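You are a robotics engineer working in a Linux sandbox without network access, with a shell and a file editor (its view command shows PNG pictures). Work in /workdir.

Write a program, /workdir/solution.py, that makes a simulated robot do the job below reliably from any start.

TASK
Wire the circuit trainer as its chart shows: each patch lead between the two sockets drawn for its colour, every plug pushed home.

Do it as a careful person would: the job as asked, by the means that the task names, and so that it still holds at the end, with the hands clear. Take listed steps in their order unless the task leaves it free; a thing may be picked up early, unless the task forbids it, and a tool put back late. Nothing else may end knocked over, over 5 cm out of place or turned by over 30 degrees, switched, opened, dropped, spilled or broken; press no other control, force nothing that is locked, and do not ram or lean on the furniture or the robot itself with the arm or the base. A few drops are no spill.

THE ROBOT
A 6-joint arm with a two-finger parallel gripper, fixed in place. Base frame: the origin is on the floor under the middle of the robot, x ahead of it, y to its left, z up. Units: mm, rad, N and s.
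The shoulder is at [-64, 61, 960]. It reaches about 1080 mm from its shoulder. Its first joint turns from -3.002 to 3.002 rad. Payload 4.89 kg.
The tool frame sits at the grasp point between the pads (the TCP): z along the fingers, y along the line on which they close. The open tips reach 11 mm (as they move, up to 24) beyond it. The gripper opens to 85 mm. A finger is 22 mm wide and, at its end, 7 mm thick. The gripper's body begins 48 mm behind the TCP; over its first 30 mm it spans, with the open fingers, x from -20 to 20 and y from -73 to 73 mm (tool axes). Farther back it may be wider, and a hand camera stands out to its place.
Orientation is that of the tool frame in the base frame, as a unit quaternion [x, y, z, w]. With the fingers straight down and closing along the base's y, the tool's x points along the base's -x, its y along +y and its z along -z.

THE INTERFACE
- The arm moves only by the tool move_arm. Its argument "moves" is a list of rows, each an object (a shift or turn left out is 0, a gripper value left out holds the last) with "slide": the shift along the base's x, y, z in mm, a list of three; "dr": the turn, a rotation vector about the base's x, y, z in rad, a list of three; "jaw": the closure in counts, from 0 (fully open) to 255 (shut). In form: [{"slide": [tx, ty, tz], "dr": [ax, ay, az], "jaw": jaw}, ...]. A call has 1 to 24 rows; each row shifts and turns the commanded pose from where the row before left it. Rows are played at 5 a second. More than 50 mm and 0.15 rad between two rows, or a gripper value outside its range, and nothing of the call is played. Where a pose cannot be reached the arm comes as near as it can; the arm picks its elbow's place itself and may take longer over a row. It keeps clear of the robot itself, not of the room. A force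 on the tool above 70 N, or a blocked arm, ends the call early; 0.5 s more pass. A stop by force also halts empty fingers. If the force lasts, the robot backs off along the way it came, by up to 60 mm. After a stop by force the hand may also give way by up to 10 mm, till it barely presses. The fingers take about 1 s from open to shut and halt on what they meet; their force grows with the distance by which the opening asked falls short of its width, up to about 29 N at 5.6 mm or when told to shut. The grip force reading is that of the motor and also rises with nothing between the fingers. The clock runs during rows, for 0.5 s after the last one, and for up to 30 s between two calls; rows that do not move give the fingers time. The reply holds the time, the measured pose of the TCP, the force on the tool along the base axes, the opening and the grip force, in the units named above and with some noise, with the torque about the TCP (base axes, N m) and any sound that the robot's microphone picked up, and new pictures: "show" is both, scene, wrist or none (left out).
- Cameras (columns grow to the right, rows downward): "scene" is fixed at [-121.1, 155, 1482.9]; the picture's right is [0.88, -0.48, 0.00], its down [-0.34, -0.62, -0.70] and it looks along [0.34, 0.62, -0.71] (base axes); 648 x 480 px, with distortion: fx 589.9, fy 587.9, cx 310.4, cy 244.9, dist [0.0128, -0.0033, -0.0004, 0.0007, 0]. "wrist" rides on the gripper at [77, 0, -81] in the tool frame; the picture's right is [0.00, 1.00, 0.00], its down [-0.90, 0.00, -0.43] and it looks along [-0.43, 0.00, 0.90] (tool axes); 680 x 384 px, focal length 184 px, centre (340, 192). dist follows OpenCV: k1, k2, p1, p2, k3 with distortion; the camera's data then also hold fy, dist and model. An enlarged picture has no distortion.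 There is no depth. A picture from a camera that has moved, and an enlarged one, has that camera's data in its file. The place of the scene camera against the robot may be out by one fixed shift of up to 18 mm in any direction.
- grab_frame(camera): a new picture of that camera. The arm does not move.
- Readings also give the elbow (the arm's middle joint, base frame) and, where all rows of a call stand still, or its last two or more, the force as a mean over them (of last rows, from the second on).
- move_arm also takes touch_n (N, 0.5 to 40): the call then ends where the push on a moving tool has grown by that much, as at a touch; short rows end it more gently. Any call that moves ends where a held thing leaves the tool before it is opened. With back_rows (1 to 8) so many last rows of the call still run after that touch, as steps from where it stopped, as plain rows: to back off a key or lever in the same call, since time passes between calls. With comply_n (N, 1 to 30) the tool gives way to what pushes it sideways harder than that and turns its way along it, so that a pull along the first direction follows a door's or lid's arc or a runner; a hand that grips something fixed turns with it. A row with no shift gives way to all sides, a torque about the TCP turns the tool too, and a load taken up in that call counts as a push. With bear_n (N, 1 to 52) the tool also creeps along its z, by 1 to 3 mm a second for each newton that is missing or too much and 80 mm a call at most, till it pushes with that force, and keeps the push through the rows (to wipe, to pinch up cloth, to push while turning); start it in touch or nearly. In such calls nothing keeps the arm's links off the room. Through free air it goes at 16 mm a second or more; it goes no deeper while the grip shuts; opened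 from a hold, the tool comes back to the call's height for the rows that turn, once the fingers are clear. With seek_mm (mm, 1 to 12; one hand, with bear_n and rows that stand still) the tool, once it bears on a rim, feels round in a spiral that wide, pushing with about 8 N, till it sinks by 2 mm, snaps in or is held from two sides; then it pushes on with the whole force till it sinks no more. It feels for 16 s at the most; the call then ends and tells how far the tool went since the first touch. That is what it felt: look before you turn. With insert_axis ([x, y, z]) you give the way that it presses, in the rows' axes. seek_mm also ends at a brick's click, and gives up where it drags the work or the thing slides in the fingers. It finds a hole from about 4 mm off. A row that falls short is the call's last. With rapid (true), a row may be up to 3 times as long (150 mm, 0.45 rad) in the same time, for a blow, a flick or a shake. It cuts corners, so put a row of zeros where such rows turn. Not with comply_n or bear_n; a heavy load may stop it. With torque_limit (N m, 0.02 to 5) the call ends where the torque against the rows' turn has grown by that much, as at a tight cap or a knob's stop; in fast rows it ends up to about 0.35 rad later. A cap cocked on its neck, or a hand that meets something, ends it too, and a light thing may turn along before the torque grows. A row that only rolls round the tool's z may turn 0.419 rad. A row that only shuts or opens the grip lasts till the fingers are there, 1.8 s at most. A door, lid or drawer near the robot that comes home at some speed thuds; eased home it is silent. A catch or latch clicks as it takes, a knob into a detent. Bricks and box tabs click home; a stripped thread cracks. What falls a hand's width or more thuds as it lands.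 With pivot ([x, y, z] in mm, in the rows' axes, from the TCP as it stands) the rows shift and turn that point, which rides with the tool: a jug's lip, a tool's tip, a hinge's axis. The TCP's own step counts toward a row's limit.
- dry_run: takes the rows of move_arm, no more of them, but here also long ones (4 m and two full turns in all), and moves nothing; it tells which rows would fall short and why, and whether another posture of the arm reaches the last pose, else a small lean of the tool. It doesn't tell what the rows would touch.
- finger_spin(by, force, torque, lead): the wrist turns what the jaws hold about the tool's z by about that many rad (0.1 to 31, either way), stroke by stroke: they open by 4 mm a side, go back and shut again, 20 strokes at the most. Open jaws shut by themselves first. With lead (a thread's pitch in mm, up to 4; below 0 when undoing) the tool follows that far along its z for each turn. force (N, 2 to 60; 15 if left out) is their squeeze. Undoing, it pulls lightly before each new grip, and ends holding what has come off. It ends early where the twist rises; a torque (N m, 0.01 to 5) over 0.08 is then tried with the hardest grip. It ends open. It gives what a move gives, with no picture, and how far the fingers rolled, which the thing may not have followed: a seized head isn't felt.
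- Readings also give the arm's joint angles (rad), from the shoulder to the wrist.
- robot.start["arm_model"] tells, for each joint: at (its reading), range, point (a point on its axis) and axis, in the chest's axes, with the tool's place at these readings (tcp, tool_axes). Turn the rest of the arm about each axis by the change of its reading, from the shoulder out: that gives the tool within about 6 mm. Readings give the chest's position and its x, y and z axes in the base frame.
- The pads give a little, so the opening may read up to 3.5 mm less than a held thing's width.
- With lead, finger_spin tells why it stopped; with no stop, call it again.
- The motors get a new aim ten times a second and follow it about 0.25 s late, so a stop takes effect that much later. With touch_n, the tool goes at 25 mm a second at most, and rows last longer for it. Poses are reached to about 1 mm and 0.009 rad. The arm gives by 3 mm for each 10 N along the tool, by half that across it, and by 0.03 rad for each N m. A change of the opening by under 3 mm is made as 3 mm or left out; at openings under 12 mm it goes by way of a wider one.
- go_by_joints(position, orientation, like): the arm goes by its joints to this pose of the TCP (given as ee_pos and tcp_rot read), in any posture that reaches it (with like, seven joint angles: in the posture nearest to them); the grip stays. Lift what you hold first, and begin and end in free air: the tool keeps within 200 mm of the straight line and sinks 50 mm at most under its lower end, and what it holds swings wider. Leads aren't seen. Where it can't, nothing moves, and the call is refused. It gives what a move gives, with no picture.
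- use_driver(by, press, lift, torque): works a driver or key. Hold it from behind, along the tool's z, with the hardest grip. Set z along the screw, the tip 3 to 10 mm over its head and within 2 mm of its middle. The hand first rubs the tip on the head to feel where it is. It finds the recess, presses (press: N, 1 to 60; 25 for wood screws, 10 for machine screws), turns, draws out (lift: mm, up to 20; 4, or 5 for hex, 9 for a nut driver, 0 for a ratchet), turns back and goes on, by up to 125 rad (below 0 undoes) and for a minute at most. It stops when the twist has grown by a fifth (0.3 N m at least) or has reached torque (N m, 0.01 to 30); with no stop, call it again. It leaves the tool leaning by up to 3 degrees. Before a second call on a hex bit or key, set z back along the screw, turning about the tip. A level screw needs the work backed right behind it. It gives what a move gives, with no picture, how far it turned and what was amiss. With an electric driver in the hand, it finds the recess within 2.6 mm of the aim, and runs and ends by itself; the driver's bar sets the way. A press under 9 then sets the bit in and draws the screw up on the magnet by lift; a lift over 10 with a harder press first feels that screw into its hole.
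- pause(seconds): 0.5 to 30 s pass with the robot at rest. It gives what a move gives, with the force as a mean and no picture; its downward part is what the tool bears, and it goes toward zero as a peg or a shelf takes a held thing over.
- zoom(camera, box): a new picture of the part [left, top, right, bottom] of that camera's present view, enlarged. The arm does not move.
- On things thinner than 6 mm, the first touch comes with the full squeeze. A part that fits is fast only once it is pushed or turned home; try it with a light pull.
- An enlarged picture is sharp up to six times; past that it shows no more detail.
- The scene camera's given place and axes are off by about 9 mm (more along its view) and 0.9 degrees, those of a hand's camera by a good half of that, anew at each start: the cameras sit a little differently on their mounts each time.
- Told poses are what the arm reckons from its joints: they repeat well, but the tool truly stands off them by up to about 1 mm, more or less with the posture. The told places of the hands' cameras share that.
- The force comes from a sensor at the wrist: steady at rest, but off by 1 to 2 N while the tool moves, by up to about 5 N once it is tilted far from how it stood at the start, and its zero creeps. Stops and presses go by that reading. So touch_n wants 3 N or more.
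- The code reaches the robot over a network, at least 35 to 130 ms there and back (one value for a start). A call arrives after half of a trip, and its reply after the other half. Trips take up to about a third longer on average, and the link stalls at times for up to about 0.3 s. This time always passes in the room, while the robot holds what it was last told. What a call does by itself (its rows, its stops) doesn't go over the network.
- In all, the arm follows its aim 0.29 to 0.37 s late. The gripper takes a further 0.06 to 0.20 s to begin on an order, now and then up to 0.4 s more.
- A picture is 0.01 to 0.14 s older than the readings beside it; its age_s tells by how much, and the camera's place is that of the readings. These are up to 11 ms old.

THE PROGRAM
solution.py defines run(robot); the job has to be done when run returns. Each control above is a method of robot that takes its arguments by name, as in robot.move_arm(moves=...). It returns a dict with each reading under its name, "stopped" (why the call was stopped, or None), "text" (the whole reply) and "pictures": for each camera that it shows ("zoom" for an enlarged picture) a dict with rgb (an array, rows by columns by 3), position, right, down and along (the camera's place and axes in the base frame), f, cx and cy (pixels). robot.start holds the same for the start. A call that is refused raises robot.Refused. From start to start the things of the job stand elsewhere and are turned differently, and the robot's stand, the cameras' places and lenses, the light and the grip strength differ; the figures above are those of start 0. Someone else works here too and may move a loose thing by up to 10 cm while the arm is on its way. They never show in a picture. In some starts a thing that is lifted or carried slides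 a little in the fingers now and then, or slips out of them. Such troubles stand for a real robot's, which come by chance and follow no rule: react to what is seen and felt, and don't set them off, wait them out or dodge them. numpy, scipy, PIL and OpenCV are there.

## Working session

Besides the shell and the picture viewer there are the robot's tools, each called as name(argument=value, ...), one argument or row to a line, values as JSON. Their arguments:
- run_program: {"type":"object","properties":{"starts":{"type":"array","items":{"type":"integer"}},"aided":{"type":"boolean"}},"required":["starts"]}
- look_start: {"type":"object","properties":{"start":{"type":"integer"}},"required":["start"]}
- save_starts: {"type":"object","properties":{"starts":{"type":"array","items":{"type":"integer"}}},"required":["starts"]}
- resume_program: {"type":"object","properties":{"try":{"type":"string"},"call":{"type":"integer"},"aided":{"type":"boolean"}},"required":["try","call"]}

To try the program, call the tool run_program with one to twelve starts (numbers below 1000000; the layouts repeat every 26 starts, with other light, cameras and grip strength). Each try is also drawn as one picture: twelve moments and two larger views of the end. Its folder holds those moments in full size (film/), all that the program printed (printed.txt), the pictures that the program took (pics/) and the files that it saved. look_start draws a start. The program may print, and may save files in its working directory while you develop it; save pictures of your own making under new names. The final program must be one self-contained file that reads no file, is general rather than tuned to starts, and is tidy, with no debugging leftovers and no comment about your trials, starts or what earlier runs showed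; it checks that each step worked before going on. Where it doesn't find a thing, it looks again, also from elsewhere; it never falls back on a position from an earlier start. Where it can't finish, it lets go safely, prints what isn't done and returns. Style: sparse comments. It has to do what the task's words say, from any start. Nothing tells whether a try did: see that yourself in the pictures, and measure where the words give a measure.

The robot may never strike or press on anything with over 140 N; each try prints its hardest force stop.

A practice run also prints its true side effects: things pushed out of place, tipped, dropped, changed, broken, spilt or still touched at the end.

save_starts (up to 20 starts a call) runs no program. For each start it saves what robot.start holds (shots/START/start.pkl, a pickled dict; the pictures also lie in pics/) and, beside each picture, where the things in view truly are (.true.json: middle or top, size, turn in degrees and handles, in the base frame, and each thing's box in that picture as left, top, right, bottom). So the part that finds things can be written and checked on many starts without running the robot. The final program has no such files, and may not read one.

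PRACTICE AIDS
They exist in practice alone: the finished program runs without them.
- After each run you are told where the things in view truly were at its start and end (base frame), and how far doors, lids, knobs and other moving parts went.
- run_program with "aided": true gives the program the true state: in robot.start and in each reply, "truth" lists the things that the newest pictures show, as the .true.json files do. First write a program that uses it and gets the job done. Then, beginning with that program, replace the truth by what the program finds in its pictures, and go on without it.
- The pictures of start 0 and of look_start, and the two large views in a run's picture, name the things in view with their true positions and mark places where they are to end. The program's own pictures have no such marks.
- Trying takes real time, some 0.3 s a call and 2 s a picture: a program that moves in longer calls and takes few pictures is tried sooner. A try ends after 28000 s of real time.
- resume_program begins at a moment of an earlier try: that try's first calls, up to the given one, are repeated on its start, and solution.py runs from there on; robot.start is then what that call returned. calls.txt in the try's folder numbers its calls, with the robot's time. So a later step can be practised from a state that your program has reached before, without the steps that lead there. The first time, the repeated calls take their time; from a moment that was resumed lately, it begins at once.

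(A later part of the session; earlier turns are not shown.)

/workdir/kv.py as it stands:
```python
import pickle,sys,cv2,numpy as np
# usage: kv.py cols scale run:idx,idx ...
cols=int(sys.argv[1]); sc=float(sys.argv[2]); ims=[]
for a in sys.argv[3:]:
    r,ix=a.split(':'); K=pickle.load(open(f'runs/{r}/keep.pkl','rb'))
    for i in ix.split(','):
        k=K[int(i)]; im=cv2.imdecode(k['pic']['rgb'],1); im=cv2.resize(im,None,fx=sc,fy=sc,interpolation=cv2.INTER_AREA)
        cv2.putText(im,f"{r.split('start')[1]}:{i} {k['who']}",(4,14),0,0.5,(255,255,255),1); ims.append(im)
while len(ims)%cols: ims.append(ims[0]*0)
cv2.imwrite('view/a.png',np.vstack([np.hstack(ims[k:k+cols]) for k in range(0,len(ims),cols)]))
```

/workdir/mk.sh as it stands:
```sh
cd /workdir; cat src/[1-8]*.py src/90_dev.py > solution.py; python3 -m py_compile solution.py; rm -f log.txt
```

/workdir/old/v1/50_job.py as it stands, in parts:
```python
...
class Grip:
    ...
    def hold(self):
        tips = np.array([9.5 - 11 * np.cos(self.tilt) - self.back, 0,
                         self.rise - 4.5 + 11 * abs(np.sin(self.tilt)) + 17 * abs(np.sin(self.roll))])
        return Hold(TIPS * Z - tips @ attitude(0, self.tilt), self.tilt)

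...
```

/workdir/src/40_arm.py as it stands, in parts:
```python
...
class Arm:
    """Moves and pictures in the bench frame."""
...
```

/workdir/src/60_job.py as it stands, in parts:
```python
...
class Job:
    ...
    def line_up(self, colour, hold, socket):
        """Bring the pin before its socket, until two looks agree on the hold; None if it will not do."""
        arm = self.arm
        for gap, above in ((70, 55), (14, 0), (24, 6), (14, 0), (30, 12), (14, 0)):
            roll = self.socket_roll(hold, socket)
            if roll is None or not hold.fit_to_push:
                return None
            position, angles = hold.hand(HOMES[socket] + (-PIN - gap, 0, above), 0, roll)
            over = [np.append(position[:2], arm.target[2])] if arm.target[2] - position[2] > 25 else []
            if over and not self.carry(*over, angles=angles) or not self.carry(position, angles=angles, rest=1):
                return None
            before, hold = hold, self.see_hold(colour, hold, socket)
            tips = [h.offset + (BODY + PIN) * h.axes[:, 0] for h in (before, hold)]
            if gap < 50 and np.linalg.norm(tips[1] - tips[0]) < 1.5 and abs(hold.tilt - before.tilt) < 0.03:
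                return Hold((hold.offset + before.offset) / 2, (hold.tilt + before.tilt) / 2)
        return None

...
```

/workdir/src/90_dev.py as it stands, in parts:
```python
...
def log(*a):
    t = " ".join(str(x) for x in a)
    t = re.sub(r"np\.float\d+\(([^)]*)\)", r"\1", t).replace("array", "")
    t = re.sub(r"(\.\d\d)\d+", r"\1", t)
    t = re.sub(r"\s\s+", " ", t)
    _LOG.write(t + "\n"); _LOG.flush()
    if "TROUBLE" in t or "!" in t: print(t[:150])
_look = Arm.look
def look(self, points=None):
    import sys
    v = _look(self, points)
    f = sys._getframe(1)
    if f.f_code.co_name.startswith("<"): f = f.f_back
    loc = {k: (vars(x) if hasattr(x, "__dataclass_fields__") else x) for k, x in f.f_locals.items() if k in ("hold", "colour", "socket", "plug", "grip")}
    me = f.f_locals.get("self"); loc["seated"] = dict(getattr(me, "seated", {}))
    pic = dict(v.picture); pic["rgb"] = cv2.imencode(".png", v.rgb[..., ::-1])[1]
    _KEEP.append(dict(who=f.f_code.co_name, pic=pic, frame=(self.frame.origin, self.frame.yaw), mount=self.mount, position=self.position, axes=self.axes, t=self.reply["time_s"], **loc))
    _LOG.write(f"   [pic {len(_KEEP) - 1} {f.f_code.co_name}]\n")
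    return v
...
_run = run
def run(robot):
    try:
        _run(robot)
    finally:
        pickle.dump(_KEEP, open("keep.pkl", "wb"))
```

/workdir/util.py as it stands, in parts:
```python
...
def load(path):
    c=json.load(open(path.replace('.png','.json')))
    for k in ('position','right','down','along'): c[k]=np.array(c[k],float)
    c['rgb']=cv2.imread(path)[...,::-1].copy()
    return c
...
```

```bash
cd /workdir && for s in 13 21; do echo == $s; cat runs/011_start$s/log.txt | grep -v "\[pic" | cut -c1-170; done
```

```text
== 13
bench [ 34.7 755.86 739.65] 2.35 [ 2.99 -5.51 -3.71 -0. -0.01 -0. ] 0.04 [14, 13, 13, 14, 10, 14]
21.6 yellow -> 12 [-56. -6. 5.5] -0.08 0.98
 plug [-55.5 -6.5 6. ] -0.12 -0.01 0.84 grip [-15.78 1.98 21.7 ] [-0.12 0.45 0. ] 23 0.63 0.00 
 gripped 10.8 33.6 [-0.28 0.25 -0.98] [ 0.52 -0.05 -0.45]
 in hand [ 1.5 1.15 -0.91] -2.57 0.72
 in hand [-1.79 -0.22 1.16] 2.59e-14 0.87
 in hand [ 0.52 -0.28 -0.34] -0.28 0.90
 entered [-8.75 -0.31 0.27] [-2.26 0.71 2.4 ]
 pushed [-0.62 -0.53 0.77] [-22.35 5.48 3.82] 
 seated 0.25 
69.6 orange -> 8 [-132. 56. 5.5] 0.17 0.94
 plug [-131.5 55. 5.5] 0.16 0.0 0.85 grip [-15.64 -2.56 21.9 ] [0.16 0.45 0. ] 23 0.66 0.00 
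 gripped 10.8 33.9 [-0.38 0.28 -0.87] [0.19 0.03 0.16]
 in hand [-1.07 0.57 1.23] 0.28 0.78
 in hand [-0.17 0.5 0.23] 2.59e-14 0.81
 missed! [-13.99 -0.05 0.02] [-0.35 -0.07 1.6 ]
 sought [-4.73 -0.83 2.02] [-5.63 0.7 1.41] stopped in row 5: it sank and bears again, or is held from two sides; the commanded pose is now the measured one
 entered [-4.73 -0.83 2.02] [-5.63 0.7 1.41]
 pushed [ 1.21 -1.12 1.42] [-21. 2.89 0.44] 
 seated -0.0 
116.4 orange -> 5 [-128. 88. 5.5] 1.22 0.98
 plug [-128.25 87.5 6. ] 1.22 0.0 0.83 grip [ -5.12 -14.06 20.87] [1.22 0.15 0. ] 23 0.59 0.00 
 gripped 11.2 33.6 [-0.6 -0.46 0.56] [-0.48 0.31 0.58]
 in hand [-1.45 0.57 1.19] 2.44e-14 0.85
 in hand [ 0.32 0.22 -0.2 ] 0.28 0.85
 entered [-9.63 -0.14 0.66] [-2.76 -0.63 1. ]
 pushed [-0.09 -0.08 0.66] [-22.42 2.53 4.83] 
 seated 0.5 
158.5 yellow -> 9 [-96. -28. 5.5] 0.87 0.87
 plug [-97.5 -27.75 7. ] 0.92 0.01 0.75 grip [-35.18 -53.37 18.8 ] [1.02 0. 0. ] 15 3.02 0.05 cable!
 gripped 2.5 33.8 [ 1.24 -0.28 4.36] [ 1.34 -0.34 1.65]
 laying down!
 lay down at -190.0 17.25 1.20
194.2 yellow -> 9 [-184. 2. 5.5] 1.57 0.96
 plug [-183.5 3. 6. ] 1.54 0.01 0.83 grip [ -2.45 -17.97 21.69] [1.55 0.6 0. ] 23 1.10 0.02 
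 gripped 10.8 33.5 [-1.08 0.63 -0.16] [-0.14 -0.2 1.07]
 laying down!
 lay down at -190.0 63.0 1.6
233.7 yellow -> 9 [-180. 30. 5.5] 1.65 0.95
 plug [-181. 30. 7.25] 1.65 0.01 0.83 grip [ 1.38 -15.72 22.09] [1.66 0.45 0. ] 23 1.48 0.06 
 gripped 10.8 33.9 [-1.01 0.11 0.48] [ 0.9 -0.89 -0.08]
 in hand [-0.64 1.15 -1.09] 1.14 0.72
 in hand [-1.23 -0.07 0.93] 0.57 0.85
 entered [-10.17 -0.01 0.44] [-5.23 0.99 0.4 ]
 pushed [-0.13 -0.16 0.64] [-20.13 2.55 1.95] 
 seated -0.25 
278.5 red -> 0 [ -74. -138. 5.5] -3.55e-15 0.98
 plug [ -75.75 -137.5 6. ] -0.01 0.0 0.83 grip [-14.96 0.19 20.87] [-0.01 0.15 0. ] 23 0.53 0.00 
 gripped 11.2 33.9 [-0.24 0.03 0.1 ] [-1.14 -0.4 -0.02]
 in hand [-0.1 1.07 -0.13] 2.59e-14 0.87
 in hand [-0.5 -0.27 0.57] -1.43 0.99
 entered [-9.35 -0.14 0.12] [-2.26 -2.4 -0.4 ]
 pushed [ 1.04 -0.07 0.32] [-22.01 0.72 3.15] 
 seated 0.25 
332.3 red -> 4 [-108. -80. 5.5] -1.48 0.78
 plug [-109. -78.25 11. ] -1.49 0.26 0.65 grip [-3.48 62.05 32.24] [-1.6 0. 0. ] 15 2.77 0.03 cable!
 gripped 2.5 34.0 [ 0.18 -0.3 0.43] [-0.5 -0.01 -0.79]
 laying down!
 lay down at -200.0 -18.25 -1.6
370.5 red -> 4 [-204. -20. 5.5] -1.83 0.98
 plug [-204.25 -19.5 5.5 ] -1.82 0.0 0.82 grip [ 2.85 19.27 20.94] [-1.82 0.7 0. ] 23 1.31 0.02 
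 gripped 10.8 33.7 [2.12 0.88 1.12] [-1.37 0.06 -0.49]
 in hand [ 1.74 0.15 -3.7 ] -24.63 0.70
 laying down!
 lay down at -230.0 25.5 -1.6
415.8 red -> 4 [-232. 20. 5.5] -1.74 0.98
 plug [-232. 21. 6.25] -1.75 0.04 0.87 grip [ 2.78 14.71 21.98] [-1.76 0.15 0. ] 23 0.68 0.01 
 gripped 10.8 34.1 [ 0.61 -0.03 0.81] [-0.05 -0.01 -0.18]
 in hand [-0.01 1. 1.23] 0.28 0.88
 in hand [ 1.54 -0.22 -1.07] -0.57 0.96
 in hand [-0.69 0.15 0.54] 2.29e-14 0.97
 entered [-10.03 -0.23 0.07] [-5.66 0.43 1.2 ]
 pushed [ 0.93 -0.17 0.17] [-21.1 2.24 2.72] 
 seated 0.25 
463.5 green -> 10 [-138. 252. 5.5] 0.34 0.99
 plug [-137.75 252. 5.5 ] 0.34 0.0 0.82 grip [-14.89 -5.42 21.9 ] [0.35 0.45 0. ] 23 0.55 0.00 
 gripped 11.2 33.5 [-0.52 0.13 -1.18] [-0.1 0.77 0.46]
 in hand [0.58 0.85 0.35] -0.57 0.65
 in hand [-0.41 -0.07 0.02] 2.59e-14 0.80
 entered [-9.26 -0.63 0.21] [-4.74 0.78 0.3 ]
 pushed [ 0.85 -0.29 0.11] [-18.82 1.57 0.87] 
 seated -0.25 
518.4 green -> 13 [-166. 138. 5.5] 1.65 0.96
 plug [-167. 136.75 7. ] 1.67 0.02 0.89 grip [ 6.95 -81.86 22.96] [4.71 0.3 0. ] 15 6.14 0.20 cable!
 gripped 2.9 33.5 [0.67 0.03 0.22] [-0.11 -0.36 -0.31]
 laying down!
 lay down at -200.0 106.75 1.6
555.3 green -> 13 [-210. 114. 5.5] 1.65 0.97
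 plug [-209.25 113.75 6.5 ] 1.59 0.01 0.86 grip [ 2.2 -63.47 22.37] [1.5 0. 0. ] 15 5.58 0.22 cable!
 gripped 2.1 33.7 [-0.02 -0.15 0.69] [ 0. -0.17 0.18]
 laying down!
 lay down at -240.0 68.75 1.6
591.3 green -> 13 [-236. 70. 5.5] 1.57 0.99
 plug [-235. 69.25 5.5 ] 1.54 0.0 0.83 grip [ -0.36 -14.37 20.94] [1.55 0.7 0. ] 23 0.74 0.00 
 gripped 10.8 33.7 [-1.2 0.81 -0.13] [-0.61 -0.72 0.91]
 in hand [-7.05 0.88 3.86] -4.87 0.64
 laying down!
 lay down at -230.0 9.25 1.20
647.9 green -> 13 [-232. 10. 5.5] 1.30 0.99
 plug [-231.25 10.25 6. ] 1.33 0.01 0.79 grip [ -3.69 -15.3 22.18] [1.33 0.45 0. ] 23 0.74 0.01 
 gripped 11.2 33.5 [-1.24 0.33 -0.06] [-0.43 -0.25 0.67]
 in hand [ 0.5 0.73 -0.41] -2.00 0.70
 in hand [-0.96 0.22 0.59] 0.28 0.75
 entered [-9.53 -0.01 0.06] [-4.17 0.36 0.7 ]
 pushed [ 1.5 -0.58 -0.14] [-15.65 4.17 0.44] 
 seated -0.25 
697.8 black -> 1 [-182. 98. 5.5] 1.48 0.80
 plug [-183. 97.25 5.5 ] 1.50 0.0 0.93 grip [ -2.93 -14.81 20.87] [1.51 0.15 0. ] 23 2.27 0.11 
 touched at! [ 0.04 -1.16 8.98]
 TROUBLE the fingers met something
718.3 black -> 1 [-182. 98. 5.5] 1.48 0.77
 plug [-183.25 97.25 5.5 ] 1.50 0.0 0.94 grip [ -2.93 -14.81 20.87] [1.51 0.15 0. ] 23 3.11 0.10 
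 touched at! [-1.05 -1.09 6.88]
 TROUBLE the fingers met something
739.1 black -> 1 [-194. 98. 5.5] 1.65 0.75
 plug [-193.75 95. 11. ] 1.67 0.05 0.93 grip [ 3.37 -39.66 17.61] [1.67 0. 0. ] 15 2.73 0.04 cable!
 gripped 1.5 34.1 [ 0.17 -0.18 0.6 ] [ 0.37 0.2 -0.05]
 laying down!
 lay down at -240.0 95.0 1.6
774.9 black -> 1 [-244. 102. 5.5] 1.65 0.87
 plug [-243. 99.75 7. ] 1.74 0.11 0.80 grip [ 0.31 -1.76 20.92] [1.75 0. 0. ] 23 1.29 0.00 
 gripped 10.8 34.0 [ 0.11 -0.36 0.97] [0.39 0.3 0.44]
 in hand [-0.92 0.7 1.03] 1.71 1.06
 in hand [ 1.64 0. -2.09] -2.57 0.85
 in hand [-3.49 0.15 4.81] 1.14 0.82
 laying down!
 lay down at -240.0 159.75 1.6
 caught! [-239.92 157.9 29.05] [ 0.07 -0.21 0.8 ] stopped in row 6: the force on the tool changed by as much as was asked; the commanded pose now lies on the row's line, 
835.2 black -> 1 [-242. 164. 5.5] 1.22 0.86
 plug [-243. 162. 6.25] 1.33 0.05 0.78 grip [ -3.03 -12.57 22.59] [1.33 0.3 0. ] 23 0.42 0.00 
 gripped 10.8 33.9 [-0.71 -0.12 0.33] [-0.26 -0.02 0.11]
 in hand [ 4.32 0.7 -1.52] 0.57 0.78
 in hand [-3.88 0. 2.03] 2.57 0.89
 in hand [-0.23 0.07 0.38] 2.59e-14 0.77
 entered [-9.12 -0.58 -0.25] [-4.88 -1.48 -0.1 ]
 pushed [ 1.28 -0.38 0.15] [-23.79 1.08 2.54] 
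 seated -0.25 
883.7 black -> 3 [-178. 120. 5.5] 0.69 0.84
 plug [-178. 118.5 6.5] 0.74 0.07 0.76 grip [-10.94 -10.16 22.53] [0.75 0.15 0. ] 23 0.51 0.00 
 gripped 10.8 33.3 [-0.23 -0.25 0.6 ] [-0.46 0.09 0.52]
 in hand [-1.05 1. 0.46] 5.44 0.86
 in hand [ 0.21 -0.2 -0.14] -0.28 0.96
 entered [-7.93 -0.21 0.35] [-1.98 0.43 1. ]
 pushed [ 0.62 -0.29 0.55] [-24.29 2.9 4.25] 
 seated -0.0 
927.3 blue -> 11 [-170. -242. 5.5] -0.08 0.99
 plug [-169.25 -241. 5.5 ] -0.06 0.0 0.85 grip [-15.81 0.99 21.9 ] [-0.06 0.45 0. ] 23 0.66 0.00 
 gripped 10.8 34.1 [-0.21 0.03 -0.74] [0.29 0.33 0.46]
 in hand [0.14 0.57 0.28] -0.28 0.66
 in hand [0.14 0.07 0.28] 2.59e-14 0.80
 entered [-9.59 -0.44 0.21] [-5.37 -1.13 -0.2 ]
 pushed [ 0.24 -0.66 0.41] [-18.94 1.34 1.28] 
 seated -0.0 
971.4 blue -> 6 [-112. -226. 5.5] -1.57 0.95
 plug [-114.5 -224.25 8.5 ] -1.62 0.18 0.83 grip [ 0.72 14.42 24.92] [-1.62 0.15 0. ] 23 1.33 0.05 
 gripped 10.8 33.3 [ 0.4 -0.55 0.96] [-0.68 0.08 -0.66]
 in hand [ 5.05 0.35 -1.49] -1.71 0.86
 laying down!
 lay down at -170.0 -224.25 -1.6
 caught! [-170.33 -209.71 33.15] [ 0.71 -0.42 1.5 ] stopped in row 5: the force on the tool changed by as much as was asked; the commanded pose now lies on the row's line
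1024.5 blue -> 6 [-172. -220. 5.5] -0.95 0.99
 plug [-172.5 -219. 5.5] -0.92 0.0 0.84 grip [-9.57 12.63 21.9 ] [-0.92 0.45 0. ] 23 0.66 0.00 
 gripped 11.2 34.1 [ 0.8 -0.08 0. ] [0.5 0.28 0.86]
 in hand [ 2.02 1. -0.71] -0.57 0.67
 in hand [-0.83 -0.07 0.02] 2.59e-14 0.78
 entered [-9.29 -0.4 -0.21] [-6.08 -0.28 0.6 ]
 pushed [ 1.46 -0.27 -0.01] [-21.17 2.33 0.8 ] 
 seated -0.0 
== 21
bench [559.91 559.17 739.88] 1.57 [ 4.64 -4.48 3.27 0. -0. 0.01] 0.04 [14, 14, 13, 14, 10, 14]
20.2 yellow -> 12 [-60. 48. 5.5] -0.08 0.99
 plug [-60.5 47.75 6.25] -0.11 0.0 0.85 grip [-14.87 1.68 20.87] [-0.11 0.15 0. ] 23 0.52 0.00 
 gripped 10.8 41.4 [0.12 0.56 0.2 ] [ 0.68 -0.64 -0.1 ]
 in hand [-0.22 0.93 0.92] -0.28 0.76
 in hand [ 1.17 -0.3 -0.94] -0.28 0.93
 entered [-10.16 -0.13 0.87] [-6.2 3.4 3. ]
 pushed [ 0.64 -0.12 0.57] [-19.58 5.78 4.22] 
 seated -0.25 
68.3 yellow -> 9 [-104. 18. 5.5] 0.52 0.94
 plug [-103.75 17. 6. ] 0.48 -0.01 0.85 grip [-13.21 -6.98 20.6 ] [0.49 0.15 0. ] 23 0.47 0.00 
 gripped 10.8 41.5 [0.23 0.14 0.27] [0.19 0.75 0.03]
 in hand [-0.61 0.5 0.44] -1.14 0.77
 in hand [-0.42 0. 0.09] 0.57 0.84
 entered [-9.98 -0. 0.61] [-5.1 1.5 1.5]
 pushed [0.12 0. 0.31] [-21.82 5.62 5.08] 
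 seated -0.5 
110.3 orange -> 8 [-154. -2. 5.5] -0.78 0.91
 plug [-153.5 -2. 5.5] -0.76 0.0 0.87 grip [-11.48 10.92 21.9 ] [-0.76 0.45 0. ] 23 0.59 0.00 
 gripped 10.8 40.8 [-0.17 -0.63 -0.72] [-0.5 0.03 0.33]
 in hand [0.14 0.42 0.89] -0.28 0.72
 in hand [-0.98 0. 0.56] 0.28 0.81
 entered [-7.97 0.02 0.47] [-2.4 1.1 1.4]
 pushed [ 0.13 -0.08 0.87] [-24.83 2.82 4.03] 
 seated -0.0 
154.0 orange -> 5 [-96. 104. 5.5] 0.87 0.96
 plug [-97. 102.25 6.25] 0.87 0.02 0.84 grip [ -6.78 -11.19 21.73] [0.87 0.6 0. ] 23 0.70 0.00 
 gripped 11.2 40.7 [ 0.19 1. -0.03] [0.67 0.01 0.14]
 in hand [ 1.03 0.07 -0.49] -1.71 0.70
 in hand [-0.57 0. 0.26] 2.59e-14 0.78
 entered [-8.82 -0.53 0.4 ] [-4. 0.2 0. ]
 pushed [ 1.38 -0.62 0.5 ] [-22.27 2.63 1.17] 
 seated -0.75 
195.8 black -> 1 [-138. 152. 5.5] 1.22 0.90
 plug [-139. 150.75 5.5 ] 1.20 0.0 0.78 grip [ -7.16 -13.29 20.87] [1.21 0.15 0. ] 23 0.62 0.00 
 gripped 10.8 41.3 [0.77 0.37 0.92] [ 0.04 -0.51 -0.65]
 in hand [-0.57 0.42 1.09] -0.28 0.88
 in hand [ 0.01 0.07 -0.59] 2.59e-14 0.94
 entered [-8.27 0.16 0.53] [-2.5 -1.6 -0.7]
 pushed [0.63 0.06 0.23] [-23.5 -0.52 3.04] 
 seated -0.0 
239.2 black -> 3 [-22. 52. 5.5] 0.08 0.62
 plug [-28. 52. 7.] 0.14 0.02 0.64 grip [-75.09 -0.57 23.47] [-0.15 0. 0. ] 15 3.35 0.06 cable!
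 gripped 2.9 40.6 [1.28 0.23 0.58] [0.4 0.14 0.36]
 caught! [-101.09 51.07 83.42] [ 3.3 0.7 -2.5] stopped in row 4: the force on the tool changed by as much as was asked; the commanded pose now lies on the row's line, as 
 lay down at -180.0 67.0 -0.39
 caught! [-103.29 52.97 83.12] [ 6.6 0.1 -3.9] stopped in row 1: the force on the tool changed by as much as was asked; the commanded pose now lies on the row's line, as 
265.5 black -> 3 [-32. 38. 5.5] -0.08 0.79
 plug [-35.25 37.75 8.75] -0.10 0.24 0.55 grip [-83.18 18.9 30.92] [-0.5 0. 0. ] 15 2.98 0.03 cable!
 gripped 2.4 40.5 [ 0.69 -0.21 0.08] [-0.06 -0.99 0.15]
 caught! [-117.1 56.57 92.42] [ 4.8 0.6 -2.9] stopped in row 4: the force on the tool changed by as much as was asked; the commanded pose now lies on the row's line, as f
 lay down at -180.0 67.75 -0.39
 caught! [-119.5 58.06 92.32] [ 7.6 0.6 -3.5] stopped in row 1: the force on the tool changed by as much as was asked; the commanded pose now lies on the row's line, as f
292.4 black -> 3 [-48. 10. 5.5] -0.52 0.73
 plug [-50.5 9.5 10.25] -0.51 0.36 0.67 grip [-12.97 7.27 28.3 ] [-0.51 0.3 0. ] 18 1.12 0.02 
 gripped 11.2 40.4 [ 0.33 0.27 -0.21] [ 0.29 -0.88 -0.13]
 TROUBLE the lead slipped out
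315.6 purple -> 2 [-64. -16. 5.5] 0.26 0.99
 plug [-65. -16.25 5.5 ] 0.24 0.0 0.88 grip [-14.5 -3.69 20.87] [0.25 0.15 0. ] 23 0.77 0.02 
 gripped 10.8 40.5 [ 0.01 0.6 -0.62] [ 0.53 -0.68 -0.15]
 in hand [-0.49 0.42 0.98] 0.28 0.76
 in hand [-0.1 0. -0.13] 2.59e-14 0.84
 entered [-10.04 0.02 0.24] [-4.9 -1.3 1.6]
 pushed [0.06 0.03 0.44] [-22.69 0.61 3.61] 
 seated -0.5 
362.0 purple -> 7 [-58. -12. 5.5] -0.52 0.99
 plug [-59.75 -11.75 6.25] -0.53 0.0 0.90 grip [-12.31 4.99 21.52] [-0.54 0.6 0. ] 23 1.79 0.07 
 touched at! [-0.01 -0.05 2.65]
 gripped 10.8 40.6 [-0.45 0.55 0.19] [-0.41 0.25 1.85]
 in hand [-0. 0.65 -0.01] 2.59e-14 0.57
 in hand [ 0.67 -0.42 0.02] -0.57 0.72
 entered [-9.76 0.33 0.07] [-5. 1.1 0.5]
 pushed [ 0.84 -0.16 0.57] [-20.03 3.93 0.5 ] 
 seated -1.0 
404.1 black -> 3 [-58. 12. 5.5] -0.87 0.78
 TROUBLE the plug is not where it was
414.7 black -> 3 [-58. 12. 5.5] -0.87 0.77
 plug [-60.75 12.25 12. ] -0.73 0.47 0.58 grip [-68.5 64.28 27.83] [-0.84 0. 0. ] 15 3.66 0.07 cable!
 gripped 2.4 40.7 [ 0.19 -0.05 0.49] [0.05 0.04 0.29]
 caught! [-127.2 77.86 126.82] [ 5.6 1. -2.2] stopped in row 6: the force on the tool changed by as much as was asked; the commanded pose now lies on the row's line, as f
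 lay down at -190.0 42.25 -0.8
 caught! [-132.5 79.16 125.42] [ 6. 3. -4.7] stopped in row 1: the force on the tool changed by as much as was asked; the commanded pose now lies on the row's line, as fa
445.5 black -> 3 [-68. 10. 5.5] -0.95 0.78
 TROUBLE the plug is not where it was
456.1 blue -> 6 [ -14. -278. 5.5] -0.43 0.99
 plug [ -17. -275.5 5.75] -0.39 -0.01 0.84 grip [-13.36 5.63 20.85] [-0.4 0.7 0. ] 23 1.27 0.04 
 gripped 10.8 41.2 [-0.58 0.4 -0.37] [-0.51 -0.63 0.12]
 in hand [-3.73 0.72 3.71] -5.44 0.67
 laying down!
 lay down at -170.0 -290.5 -0.39
512.9 black -> 3 [-68. 10. 5.5] -0.95 0.69
 plug [-70.75 9.5 12. ] -0.83 0.48 0.58 grip [-11.32 12.5 25.55] [-0.83 0.7 0. ] 23 2.74 0.01 
 gripped 10.8 40.5 [-1.29 0.31 -0.53] [-0.41 0.48 0.97]
 laying down!
 lay down at -170.0 54.5 -0.8
 caught! [-182.4 67.14 36.02] [-1.4 -0.3 -1. ] stopped in row 5: the force on the tool changed by as much as was asked; the commanded pose now lies on the row's line, as 
547.6 black -> 3 [-164. 54. 5.5] -1.39 0.91
 plug [-164.25 55.5 7.25] -1.43 0.13 0.79 grip [-2.01 14.61 23.74] [-1.43 0.15 0. ] 23 0.50 0.00 
 gripped 11.2 40.9 [0.12 0.29 0.18] [0.76 0.64 0.23]
 in hand [ 6.43 0.2 -1.53] -0.28 0.85
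 laying down!
 lay down at -210.0 55.5 -1.6
 caught! [-209.3 71.03 30.22] [-0.2 0.4 0.3] stopped in row 6: the force on the tool changed by as much as was asked; the commanded pose now lies on the row's line, as fa
589.4 black -> 3 [-208. 54. 5.5] -1.65 0.88
 plug [-208.25 54.25 7.75] -1.73 0.16 0.81 grip [ 2.78 17.01 25. ] [-1.73 0.3 0. ] 23 0.65 0.00 
 gripped 10.8 41.1 [-0.17 -0.3 -0.04] [ 0.37 0.27 -0.13]
 in hand [-1.7 0.72 -7.39] 8.02 0.57
 laying down!
 lay down at -170.0 69.25 -1.6
 caught! [-170.01 85.75 32.52] [0.1 0.1 1. ] stopped in row 5: the force on the tool changed by as much as was asked; the commanded pose now lies on the row's line, as fa
631.4 black -> 3 [-172. 68. 5.5] -1.57 0.80
 plug [-171. 68.5 7. ] -1.59 0.11 0.79 grip [ 0.44 17.61 24.03] [-1.6 0.3 0. ] 23 0.62 0.00 
 gripped 11.2 41.0 [0.48 0.02 0.1 ] [-0.85 -0.16 -0.7 ]
 in hand [0.29 0.5 2.33] 2.86 0.68
 in hand [ 2.19 -0.2 -1.25] 0.57 0.71
 in hand [ 0.63 0.15 -0.11] 0.28 0.72
 entered [-8.81 0.27 0.07] [-2.9 0.1 -0.7]
 pushed [2.39 0.17 0.47] [-17.79 0.12 0.89] 
 seated -0.75 
676.2 blue -> 11 [-166. -290. 5.5] -0.61 0.99
 plug [-166. -288. 6.5] -0.61 0.06 0.83 grip [-12.25 8.58 22.26] [-0.61 0.15 0. ] 23 0.77 0.02 
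 gripped 10.8 41.4 [ 0.26 -0.67 0.14] [-0.42 0.27 -0.64]
 in hand [0.33 0.28 0.46] 0.28 0.82
 in hand [-0.21 0.07 0.35] 0.57 0.97
 entered [-7.86 -0.19 0.67] [-3.6 -2. 0.7]
 pushed [ 0.64 -0.49 0.57] [-22.68 1.86 2.84] 
 seated -0.5 
722.2 blue -> 6 [-104. -256. 5.5] -0.95 0.99
 plug [-105. -253.5 5.5] -0.93 0.0 0.86 grip [-7.78 10.54 21.68] [-0.93 0.3 0. ] 23 0.44 0.00 
 gripped 10.8 40.6 [-0.06 -0.26 0.58] [-0. 0.53 0.04]
 in hand [1.51 0.22 0.5 ] -1.14 0.76
 in hand [-1.94 0.5 0.46] 0.85 0.94
 in hand [ 1.25 -0.42 -0.6 ] -0.28 0.95
 entered [-9.98 -0.29 0.14] [-5. 1.2 1.5]
 pushed [ 0.62 -0.09 0.44] [-21.15 1.08 3.92] 
 seated -0.25 
771.4 green -> 10 [-70. 278. 5.5] -0.26 0.99
 plug [-70. 277.75 5.5 ] -0.28 0.0 0.82 grip [-15.2 4.48 21.9 ] [-0.29 0.45 0. ] 23 0.56 0.00 
 gripped 10.8 40.5 [-0.69 0.13 0.39] [ 0.42 0.05 -0.47]
 in hand [ 1.58 0.42 -7.87] 18.04 0.61
 laying down!
 lay down at -170.0 217.75 0.0
835.3 green -> 13 [-144. 194. 5.5] 1.22 0.98
 plug [-145. 190. 8.5] 1.27 0.11 0.74 grip [ -3.73 -12.08 23.46] [1.27 0.3 0. ] 23 1.57 0.07 
 gripped 0.0 32.7 [-1.1 0.29 9.3 ] [-0.32 -1.26 4.86]
 TROUBLE the fingers shut on nothing
857.7 green -> 10 [-168. 224. 5.5] 0.78 0.99
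 plug [-168.75 222. 6.25] 0.78 0.04 0.88 grip [-10.59 -10.59 21.84] [0.79 0.15 0. ] 23 0.52 0.00 
 gripped 10.8 40.8 [0.76 0.44 0.73] [ 0.08 0.73 -0.37]
 in hand [-0.37 0.57 0.76] 2.44e-14 0.79
 in hand [-0.38 -0.35 0.12] 0.28 0.92
 entered [-10.24 -0. 0.58] [-5.1 0.6 2.2]
 pushed [ 0.36 -0.2 0.48] [-18.47 4.02 3.41] 
 seated -0.5 
910.2 green -> 13 [-178. 130. 5.5] 1.48 0.98
 plug [-178. 128.25 5.75] 1.43 0.0 0.84 grip [ -2.05 -14.82 20.87] [1.43 0.15 0. ] 23 0.61 0.01 
 gripped 11.2 40.4 [1.01 0.58 0.61] [ 0.33 -0.29 0.5 ]
 in hand [-8.01 0.37 1.23] -9.45 0.83
 in hand [-0.26 0. -0.22] 0.28 0.79
 entered [-8.12 -0.03 0.73] [-2.3 0.4 2.7]
 pushed [ 0.68 -0.13 0.83] [-20.24 5.52 4.9 ] 
 seated -0.25 
```

```bash
cd /workdir && grep -n "pic\|->" runs/011_start0/log.txt | sed -n 1,200p | awk '{printf "%s ", $0} END {print ""}' | sed 's/[0-9]*: *\[pic //g' | cut -c1-6000
```

```text
0 find_bench] 1 find_bench] 2 find_bench] 3 find_bench] 4 find_bench] 5 find_bench] 6 study_chart] 7 survey] 8 survey] 11:21.8 yellow -> 12 [-68. 6. 5.5] 0.26 0.98 9 inspect] 10 inspect] 11 inspect] 12 see_hold] 13 see_hold] 14 gap] 15 survey] 16 survey] 27:68.8 yellow -> 9 [-106. -26. 5.5] 1.13 0.96 17 inspect] 18 inspect] 19 inspect] 20 see_hold] 21 see_hold] 22 see_hold] 23 see_hold] 24 gap] 25 survey] 26 survey] 47:115.3 orange -> 8 [-140. 46. 5.5] -3.55e-15 0.95 27 inspect] 28 inspect] 29 inspect] 30 see_hold] 31 see_hold] 32 gap] 33 survey] 34 survey] 63:159.1 orange -> 5 [-128. 78. 5.5] 1.22 0.97 35 inspect] 36 inspect] 37 inspect] 38 see_hold] 39 see_hold] 40 gap] 41 survey] 42 survey] 79:202.2 purple -> 2 [-70. -60. 5.5] 0.17 0.86 43 inspect] 44 inspect] 45 inspect] 46 survey] 47 survey] 89:238.4 purple -> 2 [-192. -38. 5.5] 0.34 0.97 48 inspect] 49 inspect] 50 inspect] 51 see_hold] 52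 see_hold] 53 gap] 54 survey] 55 survey] 105:289.4 purple -> 7 [-160. -34. 5.5] -1.57 0.99 56 inspect] 57 inspect] 58 inspect] 59 survey] 60 survey] 114:314.0 purple -> 7 [-158. -36. 5.5] -1.57 0.99 61 inspect] 62 inspect] 63 inspect] 64 see_hold] 65 survey] 66 survey] 126:356.9 purple -> 7 [-196. -36. 5.5] -1.65 0.99 67 inspect] 68 inspect] 69 inspect] 70 see_hold] 71 see_hold] 72 survey] 73 survey] 140:415.0 purple -> 7 [-232. -32. 5.5] -1.83 0.97 74 inspect] 75 inspect] 76 inspect] 77 see_hold] 78 see_hold] 79 gap] 80 survey] 81 survey] 156:462.6 black -> 1 [-70. 230. 5.5] -0.43 0.80 82 inspect] 83 inspect] 84 inspect] 85 see_hold] 86 see_hold] 87 gap] 88 survey] 89 survey] 172:505.9 black -> 3 [-38. 178. 5.5] 0.17 0.63 90 inspect] 91 inspect] 92 inspect] 93 survey] 94 survey] 182:542.5 black -> 3 [-144. 136. 5.5] -0.08 0.88 95 inspect] 96 inspect] 97 inspect] 98 see_hold] 99 see_hold] 100 gap] 101 survey] 102 survey] 198:585.6 red -> 0 [ -74. -142. 5.5] -0.08 0.99 103 inspect] 104 inspect] 105 inspect] 106 see_hold] 107 see_hold] 108 see_hold] 109 see_hold] 110 see_hold] 111 see_hold] 112 survey] 113 survey] 220:662.1 red -> 0 [-140. -52. 5.5] -1.30 0.86 114 inspect] 115 inspect] 116 inspect] 117 see_hold] 118 survey] 119 survey] 232:718.7 red -> 4 [-216. -58. 5.5] -2.87 0.97 120 inspect] 121 inspect] 122 inspect] 123 survey] 124 survey] 242:759.0 red -> 0 [-186. 30. 5.5] 0.87 0.94 125 inspect] 126 inspect] 127 inspect] 128 see_hold] 129 see_hold] 130 gap] 131 survey] 132 survey] 258:812.3 red -> 4 [-126. 200. 5.5] -2.87 0.99 133 inspect] 134 inspect] 135 inspect] 136 see_hold] 137 see_hold] 138 gap] 139 survey] 140 survey] 274:862.8 green -> 10 [-172. 232. 5.5] 0.61 0.99 141 inspect] 142 inspect] 143 inspect] 144 see_hold] 145 see_hold] 146 see_hold] 147 gap] 148 survey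] 149 survey] 292:918.9 green -> 13 [-160. 6. 5.5] 1.65 0.91 150 inspect] 151 inspect] 152 inspect] 153 see_hold] 154 see_hold] 155 gap] 156 survey] 157 survey] 308:969.3 blue -> 11 [-148. -256. 5.5] -0.34 0.99 158 inspect] 159 inspect] 160 inspect] 161 see_hold] 162 see_hold] 163 see_hold] 164 gap] 165 survey] 166 survey] 326:1019.0 blue -> 6 [-128. -222. 5.5] -1.74 0.98 167 inspect] 168 inspect] 169 inspect] 170 survey] 171 survey] 337:1047.9 blue -> 6 [-134. -226. 5.5] -1.83 0.97 172 inspect] 173 inspect] 174 inspect] 175 survey] 176 survey] 
```

```bash
cd /workdir && python3 kv.py 3 0.75 011_start0:20,21,22,23,64,70,71,106,107,108,109,117
```

```text
(no output)
```

View /workdir/view/a.png

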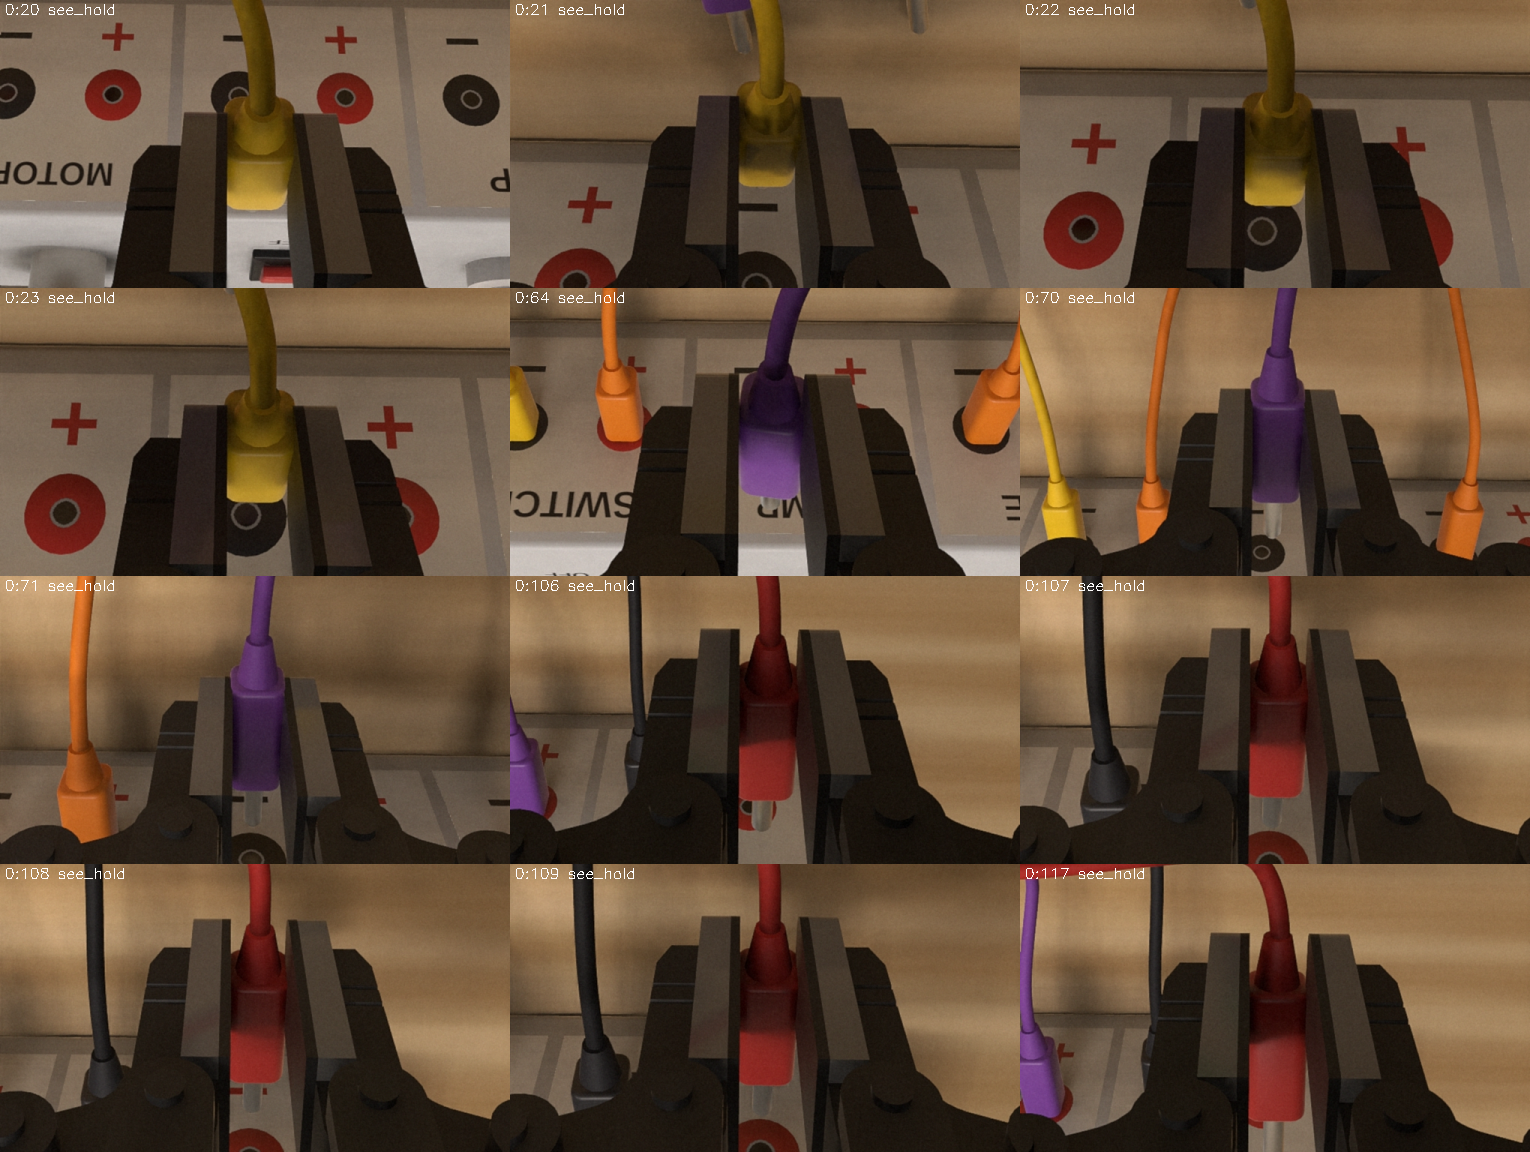

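```bash
cd /workdir && ls shots | head -30 | tr '\n' ' '; f=$(ls shots/0/pics/*wrist*.true.json | head -1); python3 -c "
import json;d=json.load(open('$f'));
print(type(d));
for t in (d if isinstance(d,list) else d.get('things',d))[:6]: print(t)
"; ls runs; nproc; free -g
```

```text
0 1 10 11 12 13 14 15 16 17 18 19 2 20 21 22 23 24 25 3 4 5 6 7 8 9 <class 'dict'>
{'name': 'red patch lead', 'centre': [300.0, 781.0, 744.0], 'corners': [[336.0, 727.0, 744.0], [356.0, 750.0, 742.0], [255.0, 848.0, 745.0], [236.0, 824.0, 745.0]], 'top_z': 746.0, 'box': [435, 183, 494, 224]}
{'name': 'red patch plug', 'centre': [218.0, 845.0, 745.0], 'size': [11.0, 11.0, 41.0], 'yaw': 42.0, 'tilt': 90, 'foot_top_z': [740.0, 751.0], 'box': [485, 170, 508, 184]}
{'name': 'red patch plug', 'centre': [237.0, 869.0, 745.0], 'size': [11.0, 11.0, 41.0], 'yaw': 40.0, 'tilt': 90, 'foot_top_z': [740.0, 751.0], 'box': [493, 178, 515, 191]}
{'name': 'orange patch lead', 'centre': [193.0, 578.0, 742.0], 'corners': [[224.0, 525.0, 742.0], [245.0, 548.0, 742.0], [152.0, 646.0, 745.0], [125.0, 618.0, 745.0]], 'top_z': 745.0, 'box': [361, 134, 418, 185]}
{'name': 'orange patch plug', 'centre': [105.0, 638.0, 745.0], 'size': [11.0, 11.0, 41.0], 'yaw': 45.0, 'tilt': 90, 'foot_top_z': [740.0, 751.0], 'box': [407, 117, 428, 135]}
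{'name': 'orange patch plug', 'centre': [132.0, 665.0, 745.0], 'size': [11.0, 11.0, 41.0], 'yaw': 45.0, 'tilt': 90, 'foot_top_z': [740.0, 751.0], 'box': [417, 130, 438, 148]}
002_start1
004_start0
005_start0
006_start0
007_start0
007_start23
007_start8
008_start13
008_start15
008_start17
008_start20
008_start21
008_start22
008_start3
008_start9
009_start0
009_start13
010_start0
010_start13
010_start21
011_start0
011_start13
011_start21
2
               total        used        free      shared  buff/cache   available
Mem:               3           0           3           0           0           3
Swap:              0           0           0
```

```bash
cd /workdir && python3 - <<'E'
s=open('src/90_dev.py').read()
s=s.replace("t=self.reply[\"time_s\"], **loc))","t=self.reply[\"time_s\"], truth=_TRUTH[0], **loc))")
s=s.replace("_look = Arm.look","""_TRUTH = [None]
class _Spy:
    def __init__(self, robot): self._r = robot
    def __getattr__(self, name):
        a = getattr(self._r, name)
        if name not in ("zoom", "grab_frame"): return a
        def call(**k):
            r = a(**k); _TRUTH[0] = r.get("truth"); return r
        return call
_look = Arm.look""")
s=s.replace("        _run(robot)","        _run(_Spy(robot))")
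open('src/90_dev.py','w').write(s)
s=open('src/60_job.py').read()
s=s.replace("""            if gap < 50 and np.linalg.norm(tips[1] - tips[0]) < 1.5 and abs(hold.tilt - before.tilt) < 0.03:""","""            if gap < 50 and np.linalg.norm(tips[1] - tips[0]) < 4 and abs(hold.tilt - before.tilt) < 0.07:""")
open('src/60_job.py','w').write(s)
E
sed -i 's/if "TROUBLE" in t or "!" in t: print(t\[:150\])/if "TROUBLE" in t: print(t[:60])/' src/90_dev.py; sh mk.sh
```

```text
(no output)
```

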